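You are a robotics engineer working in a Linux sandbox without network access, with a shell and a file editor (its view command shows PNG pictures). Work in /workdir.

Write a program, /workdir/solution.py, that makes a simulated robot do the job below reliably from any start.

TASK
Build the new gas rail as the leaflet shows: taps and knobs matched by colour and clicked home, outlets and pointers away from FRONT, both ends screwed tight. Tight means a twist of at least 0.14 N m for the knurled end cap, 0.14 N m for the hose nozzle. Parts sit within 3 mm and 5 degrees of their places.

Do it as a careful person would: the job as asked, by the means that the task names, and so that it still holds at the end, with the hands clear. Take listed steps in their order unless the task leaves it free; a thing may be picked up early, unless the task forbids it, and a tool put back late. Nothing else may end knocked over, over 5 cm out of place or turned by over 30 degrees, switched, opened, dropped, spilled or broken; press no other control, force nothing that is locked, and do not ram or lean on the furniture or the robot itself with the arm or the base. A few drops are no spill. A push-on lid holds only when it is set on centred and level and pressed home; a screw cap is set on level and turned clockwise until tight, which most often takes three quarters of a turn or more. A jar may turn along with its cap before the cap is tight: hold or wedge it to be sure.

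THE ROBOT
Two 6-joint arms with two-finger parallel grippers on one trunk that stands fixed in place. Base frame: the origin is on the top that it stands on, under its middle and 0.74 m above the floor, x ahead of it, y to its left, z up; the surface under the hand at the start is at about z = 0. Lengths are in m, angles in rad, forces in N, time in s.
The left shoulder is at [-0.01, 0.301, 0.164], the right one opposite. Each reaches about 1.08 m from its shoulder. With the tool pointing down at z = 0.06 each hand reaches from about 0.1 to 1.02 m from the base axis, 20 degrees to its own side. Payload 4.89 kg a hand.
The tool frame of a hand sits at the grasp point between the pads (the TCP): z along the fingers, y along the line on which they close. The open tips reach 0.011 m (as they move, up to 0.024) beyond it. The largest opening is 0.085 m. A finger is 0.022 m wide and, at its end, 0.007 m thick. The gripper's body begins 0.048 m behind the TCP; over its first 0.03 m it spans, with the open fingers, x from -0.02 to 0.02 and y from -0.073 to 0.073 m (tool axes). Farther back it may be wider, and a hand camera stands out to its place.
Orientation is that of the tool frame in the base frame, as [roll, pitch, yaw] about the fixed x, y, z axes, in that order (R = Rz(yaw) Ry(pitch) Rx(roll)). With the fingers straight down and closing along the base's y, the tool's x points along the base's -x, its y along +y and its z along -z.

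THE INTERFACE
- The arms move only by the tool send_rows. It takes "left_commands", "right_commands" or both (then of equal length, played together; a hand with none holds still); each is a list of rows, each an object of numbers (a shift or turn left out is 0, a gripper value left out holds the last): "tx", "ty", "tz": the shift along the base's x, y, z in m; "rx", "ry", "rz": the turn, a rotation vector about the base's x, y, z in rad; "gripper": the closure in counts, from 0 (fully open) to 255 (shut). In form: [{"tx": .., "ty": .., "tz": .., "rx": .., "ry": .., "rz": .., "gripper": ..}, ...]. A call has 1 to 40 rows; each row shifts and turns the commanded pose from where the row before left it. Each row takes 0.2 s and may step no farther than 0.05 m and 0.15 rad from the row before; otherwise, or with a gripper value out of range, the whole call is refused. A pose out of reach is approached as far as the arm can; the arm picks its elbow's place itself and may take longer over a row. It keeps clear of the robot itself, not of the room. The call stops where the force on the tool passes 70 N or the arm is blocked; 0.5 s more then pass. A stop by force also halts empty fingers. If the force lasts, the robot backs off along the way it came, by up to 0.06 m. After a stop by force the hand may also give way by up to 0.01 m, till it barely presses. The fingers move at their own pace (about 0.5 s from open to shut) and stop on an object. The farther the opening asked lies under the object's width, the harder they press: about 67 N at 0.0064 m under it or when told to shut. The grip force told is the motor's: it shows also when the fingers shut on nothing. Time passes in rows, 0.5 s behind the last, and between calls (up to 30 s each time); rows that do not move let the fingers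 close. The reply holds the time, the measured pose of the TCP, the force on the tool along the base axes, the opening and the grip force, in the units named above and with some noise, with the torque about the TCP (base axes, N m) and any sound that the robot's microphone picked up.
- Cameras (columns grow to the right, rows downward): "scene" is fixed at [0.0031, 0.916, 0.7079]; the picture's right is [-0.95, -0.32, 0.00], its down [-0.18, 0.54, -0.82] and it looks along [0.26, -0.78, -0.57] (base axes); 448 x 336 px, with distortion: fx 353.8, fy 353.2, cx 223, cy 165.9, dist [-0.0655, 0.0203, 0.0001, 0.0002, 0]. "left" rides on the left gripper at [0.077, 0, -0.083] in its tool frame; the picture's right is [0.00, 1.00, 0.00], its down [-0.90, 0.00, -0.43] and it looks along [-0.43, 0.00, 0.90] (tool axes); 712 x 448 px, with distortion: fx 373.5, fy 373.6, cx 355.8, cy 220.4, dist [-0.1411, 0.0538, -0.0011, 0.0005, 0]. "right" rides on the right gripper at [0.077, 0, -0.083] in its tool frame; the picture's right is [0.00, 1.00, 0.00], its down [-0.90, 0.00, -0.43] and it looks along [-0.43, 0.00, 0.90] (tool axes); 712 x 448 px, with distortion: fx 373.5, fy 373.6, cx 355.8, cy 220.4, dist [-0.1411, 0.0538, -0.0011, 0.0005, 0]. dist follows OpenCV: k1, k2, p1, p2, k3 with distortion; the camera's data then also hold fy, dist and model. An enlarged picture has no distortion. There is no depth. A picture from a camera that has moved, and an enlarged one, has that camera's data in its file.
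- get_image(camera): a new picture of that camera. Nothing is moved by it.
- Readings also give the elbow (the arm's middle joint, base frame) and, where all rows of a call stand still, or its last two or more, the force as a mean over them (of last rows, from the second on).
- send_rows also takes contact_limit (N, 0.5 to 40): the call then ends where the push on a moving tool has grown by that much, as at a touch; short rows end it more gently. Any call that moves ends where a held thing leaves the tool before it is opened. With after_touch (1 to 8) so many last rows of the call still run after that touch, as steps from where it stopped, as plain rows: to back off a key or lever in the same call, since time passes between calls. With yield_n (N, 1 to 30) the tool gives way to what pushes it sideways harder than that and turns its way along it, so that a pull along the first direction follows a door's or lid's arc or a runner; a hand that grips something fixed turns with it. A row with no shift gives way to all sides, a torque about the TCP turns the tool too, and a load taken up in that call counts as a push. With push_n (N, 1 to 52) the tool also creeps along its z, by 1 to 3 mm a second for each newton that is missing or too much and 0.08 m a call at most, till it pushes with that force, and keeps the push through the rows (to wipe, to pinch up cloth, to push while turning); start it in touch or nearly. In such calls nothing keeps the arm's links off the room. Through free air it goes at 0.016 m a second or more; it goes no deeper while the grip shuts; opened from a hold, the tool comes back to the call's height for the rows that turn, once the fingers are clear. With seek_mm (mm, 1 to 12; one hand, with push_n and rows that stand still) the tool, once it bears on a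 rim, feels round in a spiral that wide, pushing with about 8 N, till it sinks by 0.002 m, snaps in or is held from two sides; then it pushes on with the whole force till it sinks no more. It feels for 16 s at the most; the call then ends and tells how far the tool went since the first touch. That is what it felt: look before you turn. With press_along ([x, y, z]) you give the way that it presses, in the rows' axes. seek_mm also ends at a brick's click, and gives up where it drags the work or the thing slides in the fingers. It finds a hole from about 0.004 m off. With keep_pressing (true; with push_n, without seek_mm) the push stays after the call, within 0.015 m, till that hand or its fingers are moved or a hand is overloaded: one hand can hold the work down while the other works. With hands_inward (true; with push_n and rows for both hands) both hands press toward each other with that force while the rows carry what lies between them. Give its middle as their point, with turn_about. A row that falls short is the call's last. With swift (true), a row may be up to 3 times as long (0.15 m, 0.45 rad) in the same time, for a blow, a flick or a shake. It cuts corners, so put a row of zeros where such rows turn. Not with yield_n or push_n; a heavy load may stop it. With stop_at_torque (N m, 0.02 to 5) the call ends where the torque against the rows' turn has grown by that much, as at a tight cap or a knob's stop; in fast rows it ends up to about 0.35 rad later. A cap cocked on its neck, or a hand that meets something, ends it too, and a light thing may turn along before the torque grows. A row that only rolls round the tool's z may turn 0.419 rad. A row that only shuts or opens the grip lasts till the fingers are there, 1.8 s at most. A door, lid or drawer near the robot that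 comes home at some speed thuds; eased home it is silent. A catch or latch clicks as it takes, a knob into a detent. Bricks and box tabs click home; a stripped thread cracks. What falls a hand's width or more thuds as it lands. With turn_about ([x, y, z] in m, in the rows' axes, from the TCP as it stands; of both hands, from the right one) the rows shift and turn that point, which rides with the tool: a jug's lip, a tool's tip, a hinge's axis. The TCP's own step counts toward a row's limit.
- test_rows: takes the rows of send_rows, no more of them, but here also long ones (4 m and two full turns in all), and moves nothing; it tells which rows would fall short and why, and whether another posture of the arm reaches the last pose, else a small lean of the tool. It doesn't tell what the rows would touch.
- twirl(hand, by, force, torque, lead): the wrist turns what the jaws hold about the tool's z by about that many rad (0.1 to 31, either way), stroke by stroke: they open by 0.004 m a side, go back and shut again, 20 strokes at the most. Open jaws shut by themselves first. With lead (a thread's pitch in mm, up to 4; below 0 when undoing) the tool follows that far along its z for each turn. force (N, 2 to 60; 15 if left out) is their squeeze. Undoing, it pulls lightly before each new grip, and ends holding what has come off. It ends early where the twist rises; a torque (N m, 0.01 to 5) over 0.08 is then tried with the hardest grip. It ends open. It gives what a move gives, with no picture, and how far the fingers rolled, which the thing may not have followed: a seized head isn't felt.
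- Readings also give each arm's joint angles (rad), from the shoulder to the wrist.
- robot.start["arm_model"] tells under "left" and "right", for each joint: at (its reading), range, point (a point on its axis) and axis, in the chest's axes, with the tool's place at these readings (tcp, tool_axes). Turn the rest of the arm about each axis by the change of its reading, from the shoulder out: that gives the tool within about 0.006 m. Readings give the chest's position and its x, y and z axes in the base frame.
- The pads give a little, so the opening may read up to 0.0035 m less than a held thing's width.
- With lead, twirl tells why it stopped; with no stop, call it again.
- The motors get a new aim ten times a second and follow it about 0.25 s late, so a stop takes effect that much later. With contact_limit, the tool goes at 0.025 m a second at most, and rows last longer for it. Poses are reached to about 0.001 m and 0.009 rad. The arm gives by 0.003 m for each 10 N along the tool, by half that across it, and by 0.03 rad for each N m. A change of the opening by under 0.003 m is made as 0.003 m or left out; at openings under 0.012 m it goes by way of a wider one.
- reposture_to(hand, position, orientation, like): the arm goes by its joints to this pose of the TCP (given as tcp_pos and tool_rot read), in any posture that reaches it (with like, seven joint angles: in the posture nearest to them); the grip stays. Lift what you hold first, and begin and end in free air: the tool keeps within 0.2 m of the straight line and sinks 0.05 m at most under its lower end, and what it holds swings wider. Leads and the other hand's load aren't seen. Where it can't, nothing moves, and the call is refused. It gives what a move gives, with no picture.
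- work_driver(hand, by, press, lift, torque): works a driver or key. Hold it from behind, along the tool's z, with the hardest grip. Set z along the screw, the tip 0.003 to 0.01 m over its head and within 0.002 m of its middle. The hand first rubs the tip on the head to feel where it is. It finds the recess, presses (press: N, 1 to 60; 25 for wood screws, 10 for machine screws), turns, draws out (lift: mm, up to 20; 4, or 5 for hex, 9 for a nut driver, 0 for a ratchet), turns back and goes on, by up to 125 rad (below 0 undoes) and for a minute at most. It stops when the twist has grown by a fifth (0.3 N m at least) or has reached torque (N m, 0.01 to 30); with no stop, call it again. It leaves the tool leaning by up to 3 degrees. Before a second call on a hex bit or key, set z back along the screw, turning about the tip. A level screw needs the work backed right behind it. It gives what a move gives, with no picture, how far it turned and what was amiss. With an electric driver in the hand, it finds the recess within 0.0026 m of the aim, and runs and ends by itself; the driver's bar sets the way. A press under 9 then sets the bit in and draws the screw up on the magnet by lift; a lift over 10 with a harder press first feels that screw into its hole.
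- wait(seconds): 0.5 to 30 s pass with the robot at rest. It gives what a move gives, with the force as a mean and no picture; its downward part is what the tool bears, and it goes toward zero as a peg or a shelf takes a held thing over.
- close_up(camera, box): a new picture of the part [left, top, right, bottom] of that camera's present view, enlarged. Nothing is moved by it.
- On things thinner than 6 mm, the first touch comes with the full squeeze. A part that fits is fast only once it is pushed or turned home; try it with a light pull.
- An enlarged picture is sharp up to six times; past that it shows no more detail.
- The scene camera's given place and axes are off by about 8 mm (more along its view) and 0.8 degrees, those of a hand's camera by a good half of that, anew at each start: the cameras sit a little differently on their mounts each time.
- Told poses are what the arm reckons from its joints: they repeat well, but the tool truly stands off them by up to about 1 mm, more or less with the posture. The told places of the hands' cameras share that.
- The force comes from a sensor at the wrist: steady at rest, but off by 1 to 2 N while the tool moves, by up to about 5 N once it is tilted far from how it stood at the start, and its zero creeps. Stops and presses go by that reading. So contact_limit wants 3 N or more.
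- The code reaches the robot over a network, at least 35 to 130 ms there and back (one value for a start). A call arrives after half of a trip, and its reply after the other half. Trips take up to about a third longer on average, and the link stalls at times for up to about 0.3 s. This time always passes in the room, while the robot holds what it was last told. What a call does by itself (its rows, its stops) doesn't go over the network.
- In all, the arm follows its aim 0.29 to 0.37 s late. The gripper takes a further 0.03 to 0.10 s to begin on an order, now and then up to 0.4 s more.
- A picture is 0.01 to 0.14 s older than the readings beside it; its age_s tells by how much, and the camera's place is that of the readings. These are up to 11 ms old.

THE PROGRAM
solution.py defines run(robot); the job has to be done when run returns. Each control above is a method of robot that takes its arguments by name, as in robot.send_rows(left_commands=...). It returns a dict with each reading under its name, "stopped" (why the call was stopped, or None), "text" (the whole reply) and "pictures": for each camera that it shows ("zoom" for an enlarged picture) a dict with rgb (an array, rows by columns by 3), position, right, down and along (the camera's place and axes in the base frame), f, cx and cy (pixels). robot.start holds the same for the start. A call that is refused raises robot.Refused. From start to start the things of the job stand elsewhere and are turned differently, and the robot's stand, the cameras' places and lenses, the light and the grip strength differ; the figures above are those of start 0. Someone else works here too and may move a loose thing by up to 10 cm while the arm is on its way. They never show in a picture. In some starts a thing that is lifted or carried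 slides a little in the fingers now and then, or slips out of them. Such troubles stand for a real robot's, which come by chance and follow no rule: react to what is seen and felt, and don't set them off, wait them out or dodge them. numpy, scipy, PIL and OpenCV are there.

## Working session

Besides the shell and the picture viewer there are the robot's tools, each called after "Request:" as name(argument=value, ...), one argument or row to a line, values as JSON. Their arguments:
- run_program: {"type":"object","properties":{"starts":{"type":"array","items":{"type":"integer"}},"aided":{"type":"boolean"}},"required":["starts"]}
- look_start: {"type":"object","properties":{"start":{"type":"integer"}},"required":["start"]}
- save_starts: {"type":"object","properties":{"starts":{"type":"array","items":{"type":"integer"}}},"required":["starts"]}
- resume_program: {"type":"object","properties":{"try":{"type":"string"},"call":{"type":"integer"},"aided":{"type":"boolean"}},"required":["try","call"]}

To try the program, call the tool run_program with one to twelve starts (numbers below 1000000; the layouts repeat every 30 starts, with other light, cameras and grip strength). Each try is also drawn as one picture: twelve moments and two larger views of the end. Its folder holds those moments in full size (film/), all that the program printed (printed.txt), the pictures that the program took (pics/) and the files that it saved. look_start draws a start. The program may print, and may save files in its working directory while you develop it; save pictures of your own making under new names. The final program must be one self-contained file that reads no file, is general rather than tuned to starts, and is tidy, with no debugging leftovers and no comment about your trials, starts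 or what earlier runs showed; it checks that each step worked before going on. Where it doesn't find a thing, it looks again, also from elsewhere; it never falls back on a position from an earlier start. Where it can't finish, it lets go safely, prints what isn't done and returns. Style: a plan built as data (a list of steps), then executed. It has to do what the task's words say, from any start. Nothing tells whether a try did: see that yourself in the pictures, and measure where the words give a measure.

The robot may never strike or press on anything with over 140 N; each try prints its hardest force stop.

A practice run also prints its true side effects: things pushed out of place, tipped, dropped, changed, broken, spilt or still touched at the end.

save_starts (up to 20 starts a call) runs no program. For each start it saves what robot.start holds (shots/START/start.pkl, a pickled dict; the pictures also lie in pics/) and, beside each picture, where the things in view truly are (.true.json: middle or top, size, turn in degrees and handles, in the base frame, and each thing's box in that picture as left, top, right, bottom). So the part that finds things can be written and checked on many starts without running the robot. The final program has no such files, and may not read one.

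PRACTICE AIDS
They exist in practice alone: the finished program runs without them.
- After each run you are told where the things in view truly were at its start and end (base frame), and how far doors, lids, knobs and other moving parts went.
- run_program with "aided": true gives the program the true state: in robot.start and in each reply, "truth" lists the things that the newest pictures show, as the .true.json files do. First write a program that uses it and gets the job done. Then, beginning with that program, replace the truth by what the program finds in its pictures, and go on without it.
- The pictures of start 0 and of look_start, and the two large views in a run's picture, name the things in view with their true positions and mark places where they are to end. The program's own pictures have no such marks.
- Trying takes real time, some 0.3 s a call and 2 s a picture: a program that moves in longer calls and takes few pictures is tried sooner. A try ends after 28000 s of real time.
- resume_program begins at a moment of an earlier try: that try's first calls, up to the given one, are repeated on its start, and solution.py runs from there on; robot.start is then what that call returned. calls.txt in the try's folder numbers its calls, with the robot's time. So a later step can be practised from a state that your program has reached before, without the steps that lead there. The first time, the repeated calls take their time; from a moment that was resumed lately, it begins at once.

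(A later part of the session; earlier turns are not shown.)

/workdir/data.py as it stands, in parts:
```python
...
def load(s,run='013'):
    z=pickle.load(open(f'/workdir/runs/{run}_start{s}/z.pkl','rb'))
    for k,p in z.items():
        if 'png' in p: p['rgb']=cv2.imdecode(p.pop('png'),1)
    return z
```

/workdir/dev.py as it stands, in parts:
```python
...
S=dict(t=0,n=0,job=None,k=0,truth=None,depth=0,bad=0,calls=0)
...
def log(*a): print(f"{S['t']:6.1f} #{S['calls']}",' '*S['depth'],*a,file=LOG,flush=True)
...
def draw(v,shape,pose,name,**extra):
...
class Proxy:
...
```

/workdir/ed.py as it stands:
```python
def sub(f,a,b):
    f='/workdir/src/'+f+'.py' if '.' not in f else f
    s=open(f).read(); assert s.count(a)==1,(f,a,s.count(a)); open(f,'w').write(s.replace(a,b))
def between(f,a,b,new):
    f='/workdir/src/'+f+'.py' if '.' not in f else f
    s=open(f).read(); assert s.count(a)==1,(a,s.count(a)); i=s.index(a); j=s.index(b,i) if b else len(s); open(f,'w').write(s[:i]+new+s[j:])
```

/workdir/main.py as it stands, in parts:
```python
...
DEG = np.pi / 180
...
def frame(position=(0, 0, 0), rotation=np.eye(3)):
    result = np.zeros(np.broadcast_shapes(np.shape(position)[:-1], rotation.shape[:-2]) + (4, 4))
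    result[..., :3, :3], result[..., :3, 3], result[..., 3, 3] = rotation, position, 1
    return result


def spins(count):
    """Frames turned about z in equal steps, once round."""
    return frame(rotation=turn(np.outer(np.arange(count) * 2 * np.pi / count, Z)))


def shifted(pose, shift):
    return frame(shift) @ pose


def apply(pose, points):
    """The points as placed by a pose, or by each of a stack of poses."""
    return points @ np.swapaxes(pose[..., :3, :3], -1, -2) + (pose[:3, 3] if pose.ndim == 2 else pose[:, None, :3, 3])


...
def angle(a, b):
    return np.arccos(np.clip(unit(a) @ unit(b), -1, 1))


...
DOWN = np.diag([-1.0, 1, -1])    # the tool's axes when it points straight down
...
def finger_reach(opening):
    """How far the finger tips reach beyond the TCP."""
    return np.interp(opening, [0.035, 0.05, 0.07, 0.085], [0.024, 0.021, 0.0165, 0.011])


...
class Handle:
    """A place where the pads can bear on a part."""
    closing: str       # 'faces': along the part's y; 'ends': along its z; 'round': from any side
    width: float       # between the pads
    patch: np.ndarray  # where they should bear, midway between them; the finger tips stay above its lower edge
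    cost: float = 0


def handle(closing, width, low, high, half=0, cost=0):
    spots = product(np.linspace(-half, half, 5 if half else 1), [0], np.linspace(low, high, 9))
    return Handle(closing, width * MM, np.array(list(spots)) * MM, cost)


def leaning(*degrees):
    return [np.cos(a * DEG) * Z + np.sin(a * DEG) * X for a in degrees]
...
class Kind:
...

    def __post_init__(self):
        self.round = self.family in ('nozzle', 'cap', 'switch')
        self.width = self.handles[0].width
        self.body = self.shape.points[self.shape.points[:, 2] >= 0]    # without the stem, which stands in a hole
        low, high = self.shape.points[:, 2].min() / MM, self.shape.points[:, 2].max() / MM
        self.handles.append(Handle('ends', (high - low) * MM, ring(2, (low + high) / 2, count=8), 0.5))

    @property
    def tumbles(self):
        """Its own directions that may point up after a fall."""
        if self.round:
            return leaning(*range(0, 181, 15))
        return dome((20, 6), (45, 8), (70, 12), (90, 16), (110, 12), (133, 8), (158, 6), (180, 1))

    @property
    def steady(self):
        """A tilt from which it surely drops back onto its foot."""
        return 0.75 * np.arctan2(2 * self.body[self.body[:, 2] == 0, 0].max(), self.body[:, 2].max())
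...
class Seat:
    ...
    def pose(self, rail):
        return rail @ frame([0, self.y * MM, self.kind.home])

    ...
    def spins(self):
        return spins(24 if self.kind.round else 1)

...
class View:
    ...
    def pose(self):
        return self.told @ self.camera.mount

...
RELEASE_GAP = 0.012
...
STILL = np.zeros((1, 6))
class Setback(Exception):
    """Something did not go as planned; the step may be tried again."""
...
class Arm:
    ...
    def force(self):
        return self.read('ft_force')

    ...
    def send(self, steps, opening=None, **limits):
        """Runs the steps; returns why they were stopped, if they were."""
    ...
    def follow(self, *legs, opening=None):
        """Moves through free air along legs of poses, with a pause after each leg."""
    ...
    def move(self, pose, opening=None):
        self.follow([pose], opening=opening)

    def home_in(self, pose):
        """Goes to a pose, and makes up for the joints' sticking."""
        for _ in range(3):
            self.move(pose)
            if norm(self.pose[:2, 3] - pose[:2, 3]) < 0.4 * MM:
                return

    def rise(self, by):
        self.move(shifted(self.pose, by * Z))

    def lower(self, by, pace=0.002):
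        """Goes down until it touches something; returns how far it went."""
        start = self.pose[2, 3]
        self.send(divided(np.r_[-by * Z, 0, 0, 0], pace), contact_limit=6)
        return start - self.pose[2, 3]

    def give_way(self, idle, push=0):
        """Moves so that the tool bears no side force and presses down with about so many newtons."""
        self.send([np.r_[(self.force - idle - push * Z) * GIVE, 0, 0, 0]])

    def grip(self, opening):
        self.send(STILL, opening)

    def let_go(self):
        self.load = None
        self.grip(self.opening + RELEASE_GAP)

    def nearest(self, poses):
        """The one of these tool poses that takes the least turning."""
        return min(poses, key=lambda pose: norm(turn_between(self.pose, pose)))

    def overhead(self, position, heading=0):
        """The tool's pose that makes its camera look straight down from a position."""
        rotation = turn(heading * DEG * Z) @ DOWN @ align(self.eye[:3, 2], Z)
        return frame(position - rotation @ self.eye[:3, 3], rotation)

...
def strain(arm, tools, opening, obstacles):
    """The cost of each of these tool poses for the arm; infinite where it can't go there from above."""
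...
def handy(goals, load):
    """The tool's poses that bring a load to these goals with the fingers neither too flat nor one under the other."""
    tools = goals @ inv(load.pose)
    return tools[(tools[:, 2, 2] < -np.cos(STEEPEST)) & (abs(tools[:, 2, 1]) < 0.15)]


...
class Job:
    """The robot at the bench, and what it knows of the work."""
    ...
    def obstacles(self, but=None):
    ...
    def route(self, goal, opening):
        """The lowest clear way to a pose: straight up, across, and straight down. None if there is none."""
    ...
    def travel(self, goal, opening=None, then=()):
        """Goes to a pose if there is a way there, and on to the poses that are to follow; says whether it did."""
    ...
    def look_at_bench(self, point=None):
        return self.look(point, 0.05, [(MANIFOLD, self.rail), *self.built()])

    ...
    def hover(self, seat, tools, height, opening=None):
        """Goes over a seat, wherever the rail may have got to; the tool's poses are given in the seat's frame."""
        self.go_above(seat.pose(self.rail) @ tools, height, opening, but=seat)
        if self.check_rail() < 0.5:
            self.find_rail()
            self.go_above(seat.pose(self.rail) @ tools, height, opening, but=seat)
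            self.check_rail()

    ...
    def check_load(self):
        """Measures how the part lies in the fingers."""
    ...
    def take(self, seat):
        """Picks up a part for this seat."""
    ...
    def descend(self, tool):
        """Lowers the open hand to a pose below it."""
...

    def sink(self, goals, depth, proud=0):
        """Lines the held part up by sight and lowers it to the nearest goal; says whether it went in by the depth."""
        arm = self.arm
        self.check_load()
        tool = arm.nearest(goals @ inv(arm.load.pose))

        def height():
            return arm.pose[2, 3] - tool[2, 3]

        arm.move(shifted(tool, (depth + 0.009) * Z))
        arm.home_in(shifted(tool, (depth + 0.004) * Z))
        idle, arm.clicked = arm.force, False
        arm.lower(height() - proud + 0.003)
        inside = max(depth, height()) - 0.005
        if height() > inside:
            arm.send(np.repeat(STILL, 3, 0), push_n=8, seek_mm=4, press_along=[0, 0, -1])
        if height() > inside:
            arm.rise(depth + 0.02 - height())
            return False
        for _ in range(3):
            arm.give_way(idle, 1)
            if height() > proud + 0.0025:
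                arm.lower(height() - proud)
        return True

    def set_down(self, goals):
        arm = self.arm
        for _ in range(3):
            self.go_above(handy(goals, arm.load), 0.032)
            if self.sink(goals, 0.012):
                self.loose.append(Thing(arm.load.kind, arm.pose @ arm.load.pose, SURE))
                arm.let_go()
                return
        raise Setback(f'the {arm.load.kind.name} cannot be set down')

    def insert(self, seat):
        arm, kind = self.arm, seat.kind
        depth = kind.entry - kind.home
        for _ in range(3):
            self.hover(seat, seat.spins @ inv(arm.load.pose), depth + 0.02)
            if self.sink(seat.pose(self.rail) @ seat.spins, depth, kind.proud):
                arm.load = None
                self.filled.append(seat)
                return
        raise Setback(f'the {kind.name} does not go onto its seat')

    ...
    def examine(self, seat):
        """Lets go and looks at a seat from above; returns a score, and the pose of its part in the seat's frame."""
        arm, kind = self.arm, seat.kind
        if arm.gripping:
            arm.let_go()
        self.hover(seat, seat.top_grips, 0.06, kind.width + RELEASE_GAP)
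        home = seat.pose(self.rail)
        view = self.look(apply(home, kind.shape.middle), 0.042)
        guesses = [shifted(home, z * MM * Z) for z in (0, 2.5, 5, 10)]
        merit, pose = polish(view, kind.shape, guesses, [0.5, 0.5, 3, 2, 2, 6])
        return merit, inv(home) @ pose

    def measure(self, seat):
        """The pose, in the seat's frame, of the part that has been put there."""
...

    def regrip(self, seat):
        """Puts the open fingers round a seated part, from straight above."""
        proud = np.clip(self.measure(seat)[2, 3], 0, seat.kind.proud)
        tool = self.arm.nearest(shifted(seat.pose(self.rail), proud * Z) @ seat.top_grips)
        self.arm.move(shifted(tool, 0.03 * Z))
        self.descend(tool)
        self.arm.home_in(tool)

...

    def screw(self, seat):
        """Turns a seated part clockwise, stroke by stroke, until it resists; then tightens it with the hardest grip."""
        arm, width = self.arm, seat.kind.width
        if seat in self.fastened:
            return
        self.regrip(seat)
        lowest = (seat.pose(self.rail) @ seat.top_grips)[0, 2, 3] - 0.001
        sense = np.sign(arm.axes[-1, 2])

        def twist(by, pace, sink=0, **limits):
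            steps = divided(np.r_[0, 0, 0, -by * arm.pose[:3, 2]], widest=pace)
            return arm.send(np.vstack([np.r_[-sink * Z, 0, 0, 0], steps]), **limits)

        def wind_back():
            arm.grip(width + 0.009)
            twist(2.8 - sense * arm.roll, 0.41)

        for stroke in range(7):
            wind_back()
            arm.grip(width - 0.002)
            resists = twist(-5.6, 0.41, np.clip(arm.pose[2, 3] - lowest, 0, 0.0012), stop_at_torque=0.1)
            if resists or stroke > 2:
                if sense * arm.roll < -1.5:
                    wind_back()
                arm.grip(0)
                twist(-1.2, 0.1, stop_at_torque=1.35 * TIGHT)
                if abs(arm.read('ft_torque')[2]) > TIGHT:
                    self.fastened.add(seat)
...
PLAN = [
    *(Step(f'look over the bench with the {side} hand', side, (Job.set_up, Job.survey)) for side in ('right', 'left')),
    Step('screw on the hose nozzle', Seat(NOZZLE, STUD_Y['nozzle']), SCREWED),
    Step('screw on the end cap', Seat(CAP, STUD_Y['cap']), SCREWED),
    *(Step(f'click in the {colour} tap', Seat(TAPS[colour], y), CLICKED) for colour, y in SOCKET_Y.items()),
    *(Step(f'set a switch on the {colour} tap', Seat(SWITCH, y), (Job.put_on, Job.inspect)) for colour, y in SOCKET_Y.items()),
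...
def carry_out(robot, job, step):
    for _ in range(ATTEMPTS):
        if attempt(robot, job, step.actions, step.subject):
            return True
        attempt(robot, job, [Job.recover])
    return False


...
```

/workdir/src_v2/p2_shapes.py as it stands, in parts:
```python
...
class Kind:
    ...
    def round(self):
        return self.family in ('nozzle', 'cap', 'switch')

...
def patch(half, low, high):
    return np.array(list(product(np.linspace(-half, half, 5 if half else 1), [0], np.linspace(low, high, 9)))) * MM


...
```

```bash
cd /workdir && ls runs | tr '\n' ' '; echo; grep -n -A28 "switch" runs/017_start26/log.txt | grep -v "^\S* *[0-9.]* #[0-9]* *\. " | sed -n '30,75p' | cut -c1-260
```

```text
002_start1 004_start0 005_start0 006_start0 007_start0 008_start0 009_start0 010_start0 010_start1 010_start3 011_start0 012_start0 012_start5 012_start6 013_start13 013_start19 013_start2 013_start22 013_start24 013_start25 013_start26 013_start7 014_start26 015_start2 016_start0 016_start19 016_start2 016_start5 017_start10 017_start13 017_start15 017_start17 017_start19 017_start20 017_start21 017_start25 017_start26 017_start3 017_start7 017_start9 
61-  84.1 #75   ID none [400.2 198.2  22. ] 1 o037 JUNK 0.2s
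62-  84.1 #76   ID end cap 0.11 [240.3 342.2  11. ] tilt0 z>88 x>0 1 o038 JUNK 0.6s
63-  84.1 #76  == put_on hose nozzle
64-  84.1 #77   GRIP hose nozzle left cost 2.9 lean 30 slant 59 open 43 tool [464.6  62.8  40.6] hold [ 4.  0. 20.] [-0.86, -0.0, -0.51] stopover False 0.3s
66- 106.2 #80   ID hose nozzle 0.57 [476.   67.3  25.3] tilt90 z>-156 x>46 1 o039 TRUE hose nozzle [-12.   -4.3   0.7] y-168.0 t90 1.1s
67- 106.2 #81   GRIP hose nozzle left cost 3.0 lean 30 slant 60 open 43 tool [463.7  61.8  40.6] hold [ 4. -0. 20.] [-0.86, 0.0, -0.51] stopover False 0.3s
71- 112.9 #85   == insert hose nozzle
74- 119.0 #89    RAIL 0.63 [372.5 -69.6  -0.1] [ 1.2  1.4 -0.1] 0.29  0.1s
75- 119.0 #90    FIT check_load hose nozzle 0.71 d [ 2.5  0.  -1.2] [-0.   0.8  0. ] o040
83- 131.2 #97  == screw hose nozzle
84- 131.2 #97   == regrip hose nozzle
--
283: 408.3 #297  == put_on ignition switch
284: 408.3 #298   GRIP ignition switch right cost 0.6 lean 0 slant 0 open 46 tool [ 486.2 -266.6   37.5] hold [-0. -0. 20.] [-0.0, -0.0, -1.0] stopover False 0.3s
286: 412.0 #301   ID ignition switch 0.65 [ 485.9 -267.1   17.5] tilt0 z>-6 x>-1 1 o056 TRUE ignition swi [0.1 0.1 0.5] y-4.0 t0 0.9s
287: 412.0 #302   GRIP ignition switch right cost 0.6 lean 0 slant 0 open 46 tool [ 485.9 -267.1   37.5] hold [ 0. -0. 20.] [-0.0, 0.0, -1.0] stopover False 0.3s
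291: 419.4 #306   == insert ignition switch
294- 423.6 #310    RAIL 0.73 [371.2 -70.4   0. ] [ 0.1 -0.3 -0. ] 0.06  0.3s
295: 423.6 #311    FIT check_load ignition switch 0.68 d [ 1.4 -0.3 -1.1] [-0. -4. -0.] o057
304: 436.0 #319  == inspect ignition switch
308- 440.0 #324   RAIL 0.74 [371.2 -70.3  -0. ] [ 0.1  0.1 -0. ] 0.04  0.3s
309: 440.0 #325   FIT examine ignition switch 0.64 d [-0.2 -0.2  1.7] [ 0.3 -0.8 -0.3] o058
310: 440.0 #325  == put_on ignition switch
312: 445.3 #328   GRIP ignition switch left cost 0.8 lean 0 slant 0 open 46 tool [ 223.7 -221.8   36. ] hold [ 0.   0.  18.5] [0.0, 0.0, -1.0] stopover False 0.4s
314: 452.7 #331   ID ignition switch 0.60 [ 224.9 -222.9   17.5] tilt0 z>-79 x>-1 1 o059 TRUE ignition swi [0.1 0.9 0.5] y10.0 t0 1.0s
315: 452.7 #332   GRIP ignition switch left cost 0.3 lean 0 slant 0 open 46 tool [ 224.9 -222.9   36. ] hold [ 0.  -0.  18.5] [-0.0, -0.0, -1.0] stopover False 0.3s
319: 459.6 #336   == insert ignition switch
322- 463.6 #340    RAIL 0.68 [371.4 -70.8   0. ] [ 0.2 -0.5  0.1] 0.00  0.3s
323: 463.6 #341    FIT check_load ignition switch 0.65 d [ 1.  -0.3 -1.5] [-0.  -2.6 -0. ] o060
330: 473.5 #347  == inspect ignition switch
334- 477.5 #352   RAIL 0.70 [371.4 -70.9   0. ] [-0.1 -0.1 -0. ] -0.03  0.3s
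335: 477.5 #353   FIT examine ignition switch 0.64 d [-0.2  0.2  1.4] [-1.1  0.1 -0. ] o061
336: 477.5 #353  == put_on ignition switch
337: 477.5 #354   GRIP ignition switch left cost 3.8 lean 0 slant 39 open 46 tool [ 205.7 -352.5   36. ] hold [ 4.  0. 23.] [-0.64, 0.0, -0.77] stopover False 0.2s
339: 484.4 #357   ID ignition switch 0.60 [ 209.8 -353.4   12.9] tilt38 z>179 x>-1 1 o062 TRUE ignition swi [0.2 1.4 0.1] y157.0 t40 1.1s
340: 484.4 #358   GRIP ignition switch left cost 3.7 lean 0 slant 38 open 46 tool [ 205.8 -353.4   35.9] hold [ 4. -0. 23.] [-0.62, -0.0, -0.78] stopover False 0.2s
344: 491.5 #362  !! Setback: the fingers did not close on the ignition switch
345- 491.5 #362  == recover
347- 492.6 #363   == scan [ -80.  -283.5]
348: 492.6 #363  == put_on ignition switch
351- 496.9 #367   RAIL 0.72 [371.9 -70.9   0. ] [ 0.6 -0.  -0. ] -0.06  0.3s
352: 496.9 #368   FIT examine ignition switch 0.09 d [ 0.4 -0.  -6.7] [-0.1  0.2 -0.2] o063
353- 496.9 #368   == scan [ 50. 100.]
355- 503.7 #372    ID blue knob 0.20 [ 398.4 -211.7   32. ] tilt0 z>80 x>0 3 o064 JUNK 0.7s
356- 503.7 #373    ID end cap 0.00 [360.4  77.8  23. ] tilt180 z>41 x>-62 1 o065 JUNK 0.8s
357- 503.7 #374    ID none [360.7 182.6  22. ] 5 o066 JUNK 1.0s
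```

```bash
cd /workdir && awk '$1>560' runs/017_start26/log.txt | grep -v JUNK | cut -c1-250 | head -40; grep "^26" layouts.txt | cut -c1-900; ls runs/017_start26 | grep -v "^o[0-9]" ; ls runs/017_start26/film
```

```text
 565.8 #433    . r 12 [-154.2   -2.4  308.3] 0.44 0  -> [ 299.7 -293.6  619.8] F [0.8 1.  0. ] Tz -0.03 w 85.3 0 q -0.04  
 565.8 #434   GRIP ignition switch left cost 5.5 lean 20 slant 20 open 46 tool [ 168.9 -417.8   27.1] hold [ 0.  0. 23.] [-0.34, 0.0, -0.94] stopover False 1.4s
 574.8 #436   . l 40 [ -47.4 -665.4 -391.5] 2.85 117  -> [ 253.  -371.7  228.5] F [0.4 0.3 0.4] Tz 0.03 w 46.2 0 q -1.78  
 576.9 #437   . l 7 [ -84.2  -45.4 -111.2] 0.28 117  -> [ 168.7 -417.   116.7] F [0.  0.1 0.8] Tz 0.04 w 46.2 0 q -1.96  
 576.9 #438   ID ignition switch 0.58 [ 161.4 -418.3    5.5] tilt0 z>-179 x>1 1 o106 TRUE ignition swi [-0.4  1.3  0.5] y177.0 t0 1.0s
 580.5 #440    . l 2 [ 0.   0.  43.3] 0.00   -> [ 168.6 -417.6  160.8] F [0.1 0.1 0.1] Tz 0.02 w 46.2 0 q -1.96  
 589.2 #441    . l 40 [181.7 673.6 449.8] 2.84 0  -> [350.3 256.8 610.2] F [0.5 0.  0.6] Tz 0.01 w 85.3 0 q -0.21  
 591.4 #442    . l 7 [-50.6  38.    9.4] 0.29 0  -> [300.2 294.2 620. ] F [0.3 0.2 0.3] Tz 0.01 w 85.3 0 q -0.03  
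 591.4 #443    oracle right hand would fall short: row 13, 14 (row 13: the arm would meet the robot's body; short by 0.06 m and 0.0 rad; another posture of the arm reaches the last pose)
 591.4 #444   GRIP ignition switch left cost 4.9 lean 20 slant 20 open 46 tool [ 169.3 -418.2   27.1] hold [ 0. -0. 23.] [-0.34, -0.0, -0.94] stopover False 1.4s
 600.5 #446   . l 40 [ -46.2 -666.7 -391.6] 2.85 117  -> [ 252.8 -372.7  228.1] F [ 0.5 -0.1  1.1] Tz 0.01 w 46.2 0 q -1.78  
 602.7 #447   . l 7 [ -84.7  -45.6 -111.3] 0.28 117  -> [ 168.4 -418.3  116.8] F [0.4 0.2 0.9] Tz 0.03 w 46.2 0 q -1.96  
 602.7 #448   ID ignition switch 0.59 [ 161.2 -418.4    5.5] tilt0 z>-170 x>0 1 o107 TRUE ignition swi [-0.2  1.4  0.5] y177.0 t0 1.0s
 602.7 #449    oracle left hand would fall short: row 4 (row 4: the arm would meet the robot's body; short by 0.066 m and 0.0 rad; no clear posture reaches the last pose from here)
 602.7 #450    oracle left hand would fall short: row 4 (row 4: the arm would meet the robot's body; short by 0.066 m and 0.0 rad; no clear posture reaches the last pose from here)
 620.2 #452    . l 2 [ 0.   0.  43.2] 0.00   -> [ 168.7 -418.2  160.3] F [ 0.2 -0.4  0.1] Tz -0.02 w 46.2 0 q -1.96  
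 628.9 #453    . l 40 [181.8 674.1 450.2] 2.84 0  -> [350.  255.3 610.5] F [0.  0.  0.8] Tz -0.02 w 85.3 0 q -0.21  
 631.0 #454    . l 7 [-50.7  38.1   9.5] 0.29 0  -> [299.1 293.6 619.6] F [ 0.6 -0.1 -0.3] Tz 0.01 w 85.3 0 q -0.04  
 631.0 #455    oracle right hand would fall short: row 13, 14 (row 13: the arm would meet the robot's body; short by 0.092 m and 0.0 rad; another posture of the arm reaches the last pose)
 631.0 #456    oracle left hand would fall short: row 22, 23 (row 22: the arm would meet the other arm; short by 0.096 m and 0.0 rad; no clear posture reaches the last pose from here; it does with the tool turned by [-0.47
 631.0 #456  !! Setback: there is no way to take the ignition switch
 631.0 #456  == recover
 631.0 #456   == scan [-19.2 300. ]
 634.6 #458    . l 12 [  85.   -64.3 -307. ] 0.45 0  -> [383.8 229.1 312.6] F [0.8 0.2 1.7] Tz 0.06 w 85.3 0 q 0.12  
 634.6 #466  == put_on ignition switch
 642.3 #468   . l 16 [ -12.  -375.  -118.1] 0.90 129  -> [ 372.3 -145.5  195. ] F [0.3 0.8 0.3] Tz 0.01 w 42.5 0 q 0.07  
 642.3 #469   RAIL 0.73 [371.3 -70.4   0. ] [-0.7  0.5  0. ] 0.00  0.3s
 642.3 #470   FIT examine ignition switch 0.09 d [ 0.   0.4 -4. ] [-0.3 -0.1  0.3] o115
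 642.3 #471    oracle left hand would fall short: row 22 (row 22: the arm would meet the robot's body; short by 0.068 m and 0.0 rad; no clear posture reaches the last pose from here)
 642.3 #472    oracle left hand would fall short: row 22 (row 22: the arm would meet the robot's body; short by 0.068 m and 0.0 rad; no clear posture reaches the last pose from here)
 663.4 #474    . l 25 [-72.6 439.6 425. ] 0.78 0  -> [299.7 293.5 619.5] F [ 0.7 -0.2  0.1] Tz 0.0 w 85.3 0 q -0.03  
 663.4 #475    oracle right hand would fall short: row 13, 14 (row 13: the arm would meet the robot's body; short by 0.092 m and 0.0 rad; another posture of the arm reaches the last pose)
 663.4 #476    oracle left hand would fall short: row 22, 23 (row 22: the arm would meet the other arm; short by 0.096 m and 0.0 rad; no clear posture reaches the last pose from here; it does with the tool turned by [-0.47
 663.4 #476  !! Setback: there is no way to take the ignition switch
 663.4 #476  == recover
 663.4 #476   == scan [-18.6 300. ]
 667.0 #478    . l 12 [  85.   -64.2 -306.9] 0.45 0  -> [384.7 229.2 312.9] F [ 0.9 -0.5  1.4] Tz -0.01 w 85.3 0 q 0.12  
 667.0 #487  == put_on ignition switch
 674.7 #489   . l 16 [ -13.4 -374.7 -118.4] 0.90 129  -> [ 371.3 -145.1  193.9] F [ 0.7  0.6 -0.1] Tz 0.0 w 42.2 0 q 0.08  
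 674.7 #490   RAIL 0.73 [371.1 -70.2   0. ] [-0.2  0.2  0. ] 0.01  0.3s
calls.txt
film
film.png
log.txt
pics
printed.txt
solution.py
00_0s.png
01_38s.png
02_64s.png
03_98s.png
04_128s.png
05_188s.png
06_240s.png
07_341s.png
08_421s.png
09_589s.png
10_698s.png
11_793s.png
```

```bash
cd /workdir && cat t_plan.py | head -60; ls shots | tr '\n' ' '; python -c "
import pickle
s=pickle.load(open('shots/0/start.pkl','rb'))
import numpy as np
m=s['arm_model']['right']
for k in ('at','range','point','axis'): print(k,np.round(m[k],3).tolist())
print(m['tcp'])
"
```

```text
import os; os.environ['OMP_NUM_THREADS']='1'
from main import *
import pickle,time,sys,re
np.set_printoptions(precision=2,suppress=True,linewidth=170)
L={int(b.split()[0]):[(m[0].strip(),np.array(eval(m[1])),m[2],m[3]) for m in re.findall(r'([a-z \-]+) (\[[^\]]+\]) y(\S+) t(\w+)',b.split('\n')[1])] for b in open('layouts.txt').read().split('== ')[1:]}
class Fake:
    class Refused(Exception): pass
    def __init__(s,n): s.start=pickle.load(open(f'shots/{n}/start.pkl','rb'))
    def test_rows(s,**k): return {'text':'ok'}
def world(n):
    job=Job(Fake(n)); T=L[n]
    M=[t[1] for t in T if 'manifold' in t[0] or 'board' in t[0]]
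    M=M[0] if M else [t[1] for t in T if 'large tap' in t[0]][0]-[-.09,.258,0]
    job.rail=job.board=frame([M[0],M[1],0]); job.arm=job.arms['left']; job.use=lambda a:setattr(job,'arm',a)
    for name,c,yaw,tilt in T:
        col=dict(small='blue',medium='green',large='white').get(name.split()[0])
        k=NOZZLE if 'nozzle' in name else CAP if 'cap' in name else SWITCH if 'switch' in name else TAPS[col] if name.endswith(' tap') else KNOBS[col] if 'knob' in name else None
        if k is None: continue
        yaw=float(yaw)*DEG; t=float(tilt)*DEG
        if k.round: R=turn(Z*(yaw+YAW0 if k is not SWITCH or t>1.4 else np.pi))@turn(Y*t)
        else: R=turn(Z*(yaw+np.pi/2))
        mid=dict(nozzle=[0,0,24.5],cap=[0,0,11],switch=[0,0,5.5],tap=[8,0,18.5],knob=[0,0,13.5])[k.family]
        job.loose.append(Thing(k,frame(c-R@np.array(mid)*MM,R)))
    return job,M
YAW0=0
if __name__=='__main__':
  YAW0=float(sys.argv[1])*DEG
  for n in map(int,sys.argv[2:]):
    job,M=world(n); out=[]; t0=time.time()
    for st in PLAN[2:]:
        seat=st.subject; th=[t for t in job.loose if t.kind is seat.kind]
        if not th: continue
        th=th[0]
        try:
            g=job.choose(th,seat); dest='' if g.stopover is None else 'UP' if len(g.stopover)==24 else 'TILT' if len(g.stopover)>100 else 'LIE'
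            lean=angle(g.tool[:3,2],-Z)/DEG; sl=slant(g.load.pose)/DEG
            if lean>1 or g.cost>1.3 or dest or g.opening-g.width<.01: out.append(f"{seat.kind.family}:{g.arm.side[0]} c{g.cost:.1f} l{lean:.0f} s{sl:.0f}{'v' if g.load.pose[0,2]<-.25 else ''} g{(g.opening-g.width)*1e3:.0f} {dest}")
        except Setback as e: out.append('FAIL '+str(e))
        job.loose.remove(th); job.filled.append(seat)
    print(n,round(time.time()-t0),' | '.join(out),flush=True)
0 1 10 11 12 13 14 15 16 17 18 19 2 20 21 22 23 24 25 26 27 28 29 3 4 5 6 7 8 9 at [-0.221, -0.023, 0.0, 1.547, 1.526, 1.573, -0.222]
range [[-2.967, 2.967], [-1.658, 1.955], [0.0, 0.0], [0.035, 2.862], [-1.152, 4.765], [-2.967, 2.967], [-3.054, 3.054]]
point [[0.06, -0.42, 0.0], [0.09, -0.285, 0.0], [0.09, -0.285, 0.0], [0.052, -0.411, 0.425], [0.434, -0.497, 0.443], [0.462, -0.373, 0.443], [0.56, -0.395, 0.343]]
axis [[0.0, 0.0, 1.0], [0.219, 0.976, 0.0], [0.0, 0.0, 0.0], [0.219, 0.976, 0.0], [-0.219, -0.976, 0.0], [-0.976, 0.219, -0.002], [0.001, -0.002, -1.0]]
[0.5599, -0.3954, 0.2012]
```

View /workdir/runs/017_start26/film/09_589s.png

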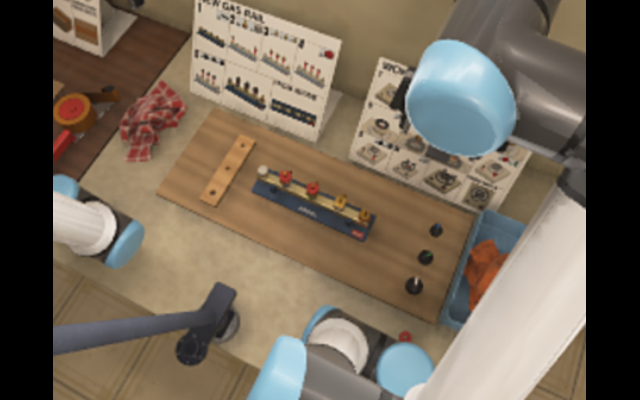

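```bash
cd /workdir && cp -r src src_v3 && cat > e1.py <<'EOF'
from ed import *
# --- sink
between('p6_job','    def sink(self, goals, depth, proud=0):','    def set_down(self, goals):','''    def sink(self, goals, depth, proud=0):
        """Lines the held part up by sight and lowers it to the nearest goal; says whether it went in."""
        arm = self.arm
        self.check_load()
        tool = arm.nearest(goals @ inv(arm.load.pose))

        def left_to_go():
            return arm.pose[2, 3] - tool[2, 3] - proud

        arm.move(shifted(tool, (depth + 0.009) * Z))
        arm.home_in(shifted(tool, (depth + 0.004) * Z))
        idle, arm.clicked = arm.force, False
        arm.lower(left_to_go() + 0.003)
        if left_to_go() > 0.003:
            arm.send(np.repeat(STILL, 3, 0), push_n=8, seek_mm=4, press_along=[0, 0, -1])
        for _ in range(3):
            arm.give_way(idle, 1)
            if left_to_go() > 0.0025:
                arm.lower(left_to_go())
        if left_to_go() + proud < depth - 0.0065:
            return True
        arm.rise(depth + 0.02 - left_to_go())
        return False

''')
# --- click
between('p6_job','    def regrip(self, seat):','    def screw(self, seat):','''    def regrip(self, seat, handle):
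        """Puts the open fingers round a seated part, from straight above."""
        proud = np.clip(self.measure(seat)[2, 3], 0, seat.kind.proud)
        tool = self.arm.nearest(shifted(seat.pose(self.rail), proud * Z) @ handle.top_grips)
        self.arm.move(shifted(tool, 0.03 * Z))
        self.descend(tool)
        self.arm.home_in(tool)

    def click(self, seat):
        """Presses a seated part home; if it slides in the fingers, they take it again above its shoulder."""
        arm, handles = self.arm, seat.kind.handles
        if seat in self.fastened:
            return
        for handle in handles[0], min(handles, key=lambda handle: handle.width):
            if not arm.gripping or angle(arm.pose[:3, 2], -Z) > 15 * DEG:
                self.regrip(seat, handle)
                arm.grip(0)
            if arm.press():
                self.fastened.add(seat)
                return
            arm.let_go()
        raise Setback(f'the {seat.kind.name} does not click home')

''')
sub('p6_job','''        arm, width = self.arm, seat.kind.width
        if seat in self.fastened:
            return
        self.regrip(seat)
        lowest = (seat.pose(self.rail) @ seat.top_grips)[0, 2, 3] - 0.001
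''','''        arm, handle = self.arm, seat.kind.handles[0]
        if seat in self.fastened:
            return
        self.regrip(seat, handle)
        lowest = (seat.pose(self.rail) @ handle.top_grips)[0, 2, 3] - 0.001
''')
sub('p6_job','arm.grip(width + 0.009)','arm.grip(handle.width + 0.009)')
sub('p6_job','arm.grip(width - 0.002)','arm.grip(handle.width - 0.002)')
sub('p6_job','self.hover(seat, seat.top_grips, 0.06, kind.width + RELEASE_GAP)','self.hover(seat, handle.top_grips, 0.06, handle.width + RELEASE_GAP)')
sub('p6_job','''        arm, kind = self.arm, seat.kind
        if arm.gripping:
            arm.let_go()
''','''        arm, kind, handle = self.arm, seat.kind, seat.kind.handles[0]
        if arm.gripping:
            arm.let_go()
''')
between('p2_shapes','''
    @property
    def top_grips(self):''',None,'''

''')
sub('p2_shapes','''    cost: float = 0

''','''    cost: float = 0

    @property
    def top_grips(self):
        """The poses, in the part's frame, in which a hand holds it from straight above."""
        height = self.patch[:, 2].min() + finger_reach(self.width) + 0.0025
        return spins(24 if self.closing == 'round' else 2) @ frame(height * Z, DOWN)

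''')
sub('p2_shapes','''        self.width = self.handles[0].width
''','')
sub('p4_arms','''    def grip(self, opening):''','''    def press(self):
        """Presses straight down, harder and harder, until there is a click or the grip gives; says whether it clicked."""
        idle, start = self.force, self.pose[2, 3]
        for _ in range(20):
            push = self.force[2] - idle[2]
            if self.clicked or push > 60 or self.pose[2, 3] < start - 0.009:
                break
            self.give_way(idle, push + 6)
        for _ in range(2):
            self.give_way(idle)
        return self.clicked

    def grip(self, opening):''')
EOF
python e1.py && sh mk.sh && grep -n "kind.width\|\.top_grips" main.py; tail -5 src/p2_shapes.py | cat -A | tail -6; cat t_sink.py | head -30
```

```text
1408:        self.hover(seat, handle.top_grips, 0.06, handle.width + RELEASE_GAP)
1427:        tool = self.arm.nearest(shifted(seat.pose(self.rail), proud * Z) @ handle.top_grips)
1453:        lowest = (seat.pose(self.rail) @ handle.top_grips)[0, 2, 3] - 0.001
    @property$
    def spins(self):$
        return spins(24 if self.kind.round else 1)$
$
$
import sys,glob,re,collections
import numpy as np
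D=dict(nozzle=(16,5),cap=(16,5),tap=(12,1),switch=(25,.5),knob=(11.5,1.5))
out=collections.defaultdict(list)
for d in sorted(sum((glob.glob(f'/workdir/runs/{a}*') for a in sys.argv[1:]),[])):
    L=open(d+'/log.txt').read().split('\n'); ctx=''
    for i,l in enumerate(L):
        if '==' in l: ctx=l.split('==')[1].split()[0]
        m=re.search(r'check_load \w+ (\w+) ',l)
        if not m or ctx!='insert' or 'FIT' not in l: continue
        fam=m[1]; seq=[]; p0=None
        for k in L[i+1:i+25]:
            if ' . ' not in k: 
                if 'oracle' in k: continue
                break
            p=np.array(re.search(r'-> \[(.*?)\]',k)[1].split(),float)
            if 'cont=' in k and p0 is None: p0=prev
            if p0 is not None: seq.append(('S' if 'seek' in k else '')+f'{p[2]-p0[2]+4+D[fam][0]-D[fam][1]:.1f}' if 'cont=' in k or 'seek' in k else ''); last=p
            prev=p
        if p0 is not None: out[fam].append(f"{d.split('start')[1]}:{'>'.join(s for s in seq if s)}({np.hypot(*(last-p0)[:2]):.1f})")
for k,v in out.items(): print(k,' '.join(v))
```

```bash
cd /workdir && cat > collect18.py <<'EOF'
"""Drops parts on their way and photographs them from several places (development only)."""
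import dev
from dev import m,S,log,draw,P,Abort,Proxy
import numpy as np, traceback
dev.MAXBAD=30
NAMES=dict(blue='small',green='medium',white='large')
def true_of(kind,near):
    c=[t for t in S['truth'] or [] if 'centre' in t and ((kind.family in('tap','knob') and t['name'].startswith(NAMES[kind.name.split()[0]]) and (t['name'].endswith(' tap') if kind.family=='tap' else 'knob' in t['name'])) or (kind.round and kind.family in t['name']))]
    return min(c,key=lambda t:np.linalg.norm(t['centre']-near),default=None)
def run(robot):
    robot=Proxy(robot); job=m.Job(robot)
    rng=np.random.default_rng(int(abs(robot.start['pictures']['left']['rgb'].sum()))%99991)
    for st in m.PLAN[:2]: m.carry_out(robot,job,st)
    seats=[m.PLAN[i].subject for i in (4,5,6,10,11,12,3,2)]
    for n,seat in enumerate(seats):
        try:
            if not any(t.kind is seat.kind for t in job.loose): continue
            job.take(seat); arm=job.arm
            ends=m.handy(seat.pose(job.rail)@seat.spins,arm.load)
            goal=m.shifted(ends[np.argmin(m.strain(arm,ends,.04,job.obstacles()))],.035*m.Z) if len(ends) else m.shifted(arm.pose,.08*m.Z)
            poses=job.route(goal,arm.opening)
            k=int(len(poses)*rng.uniform(0,.85))
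            arm.move(poses[0])
            if k: arm.follow(poses[1:k+1])
            near=arm.pose[:3,3]; log('DROP',seat.kind.name,near*1e3)
            arm.let_go(); robot.wait(seconds=1)
            x,y,_=m.apply(m.inv(job.board),near)
            for spot in ((np.clip(x+.05,-.08,.08),np.clip(y,-.3,.3)),(-.06,np.clip(y-.1,-.25,.3))):
                if job.travel(arm.overhead(m.apply(job.board,np.r_[spot,.42])),m.OPEN):
                    v=job.look_at_bench(); t=true_of(seat.kind,near)
                    draw(v,None,None,f'scan{n}',kind=seat.kind.name,true=t)
            log('TRUE',t and {k:t[k] for k in('name','centre','yaw','tilt') if k in t})
            if t is None: continue
            c=np.array(t['centre']); p=c+np.r_[rng.normal(size=2)*.004,0]
            for off in ((0,.12),(0.0,0),(0,-.12),(-.11,0)):
                if job.travel(arm.overhead(np.r_[c[:2]+off,c[2]+.22]),m.OPEN):
                    v=job.look_at_bench(p); draw(v,None,None,f'near{n}',kind=seat.kind.name,true=true_of(seat.kind,c),point=p)
            job.loose=[o for o in job.loose if np.linalg.norm(o.middle-c)>.001]
        except (m.Setback,robot.Refused) as e:
            log('!!',e); job.arm.load=None
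            if job.arm.gripping: job.arm.let_go()
        except Abort: return
        except Exception: log('!!',traceback.format_exc()); return
EOF
cat > solution.py <<'EOF'
import sys; sys.path.insert(0,'/workdir')
from collect18 import run
EOF
python -c "
import json,glob
f=sorted(glob.glob('shots/0/pics/*true.json'))[0]
d=json.load(open(f)); 
for t in (d['things'] if isinstance(d,dict) else d): print(t)
" | cut -c1-260 | grep -i "tap\|knob" | head -5
```

```text
{'name': 'small gas tap', 'centre': [0.442, 0.338, 0.047], 'size': [0.025, 0.041, 0.061], 'yaw': 0.0, 'tilt': 0, 'foot_top_z': [0.016, 0.077], 'box': [651, 98, 713, 129]}
{'name': 'small control knob', 'centre': [0.442, -0.24, 0.025], 'size': [0.032, 0.032, 0.027], 'yaw': -70.0, 'tilt': 0, 'foot_top_z': [0.012, 0.039], 'box': [60, 89, 105, 126]}
{'name': 'medium gas tap', 'centre': [0.362, 0.338, 0.047], 'size': [0.026, 0.042, 0.061], 'yaw': 0.0, 'tilt': 0, 'foot_top_z': [0.016, 0.077], 'box': [680, -4, 723, 35]}
{'name': 'medium control knob', 'centre': [0.362, -0.24, 0.025], 'size': [0.037, 0.037, 0.027], 'yaw': -125.0, 'tilt': 0, 'foot_top_z': [0.012, 0.039], 'box': [34, -8, 87, 41]}
{'name': 'large gas tap', 'centre': [0.282, 0.338, 0.047], 'size': [0.027, 0.043, 0.061], 'yaw': 0.0, 'tilt': 0, 'foot_top_z': [0.016, 0.077]}
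```

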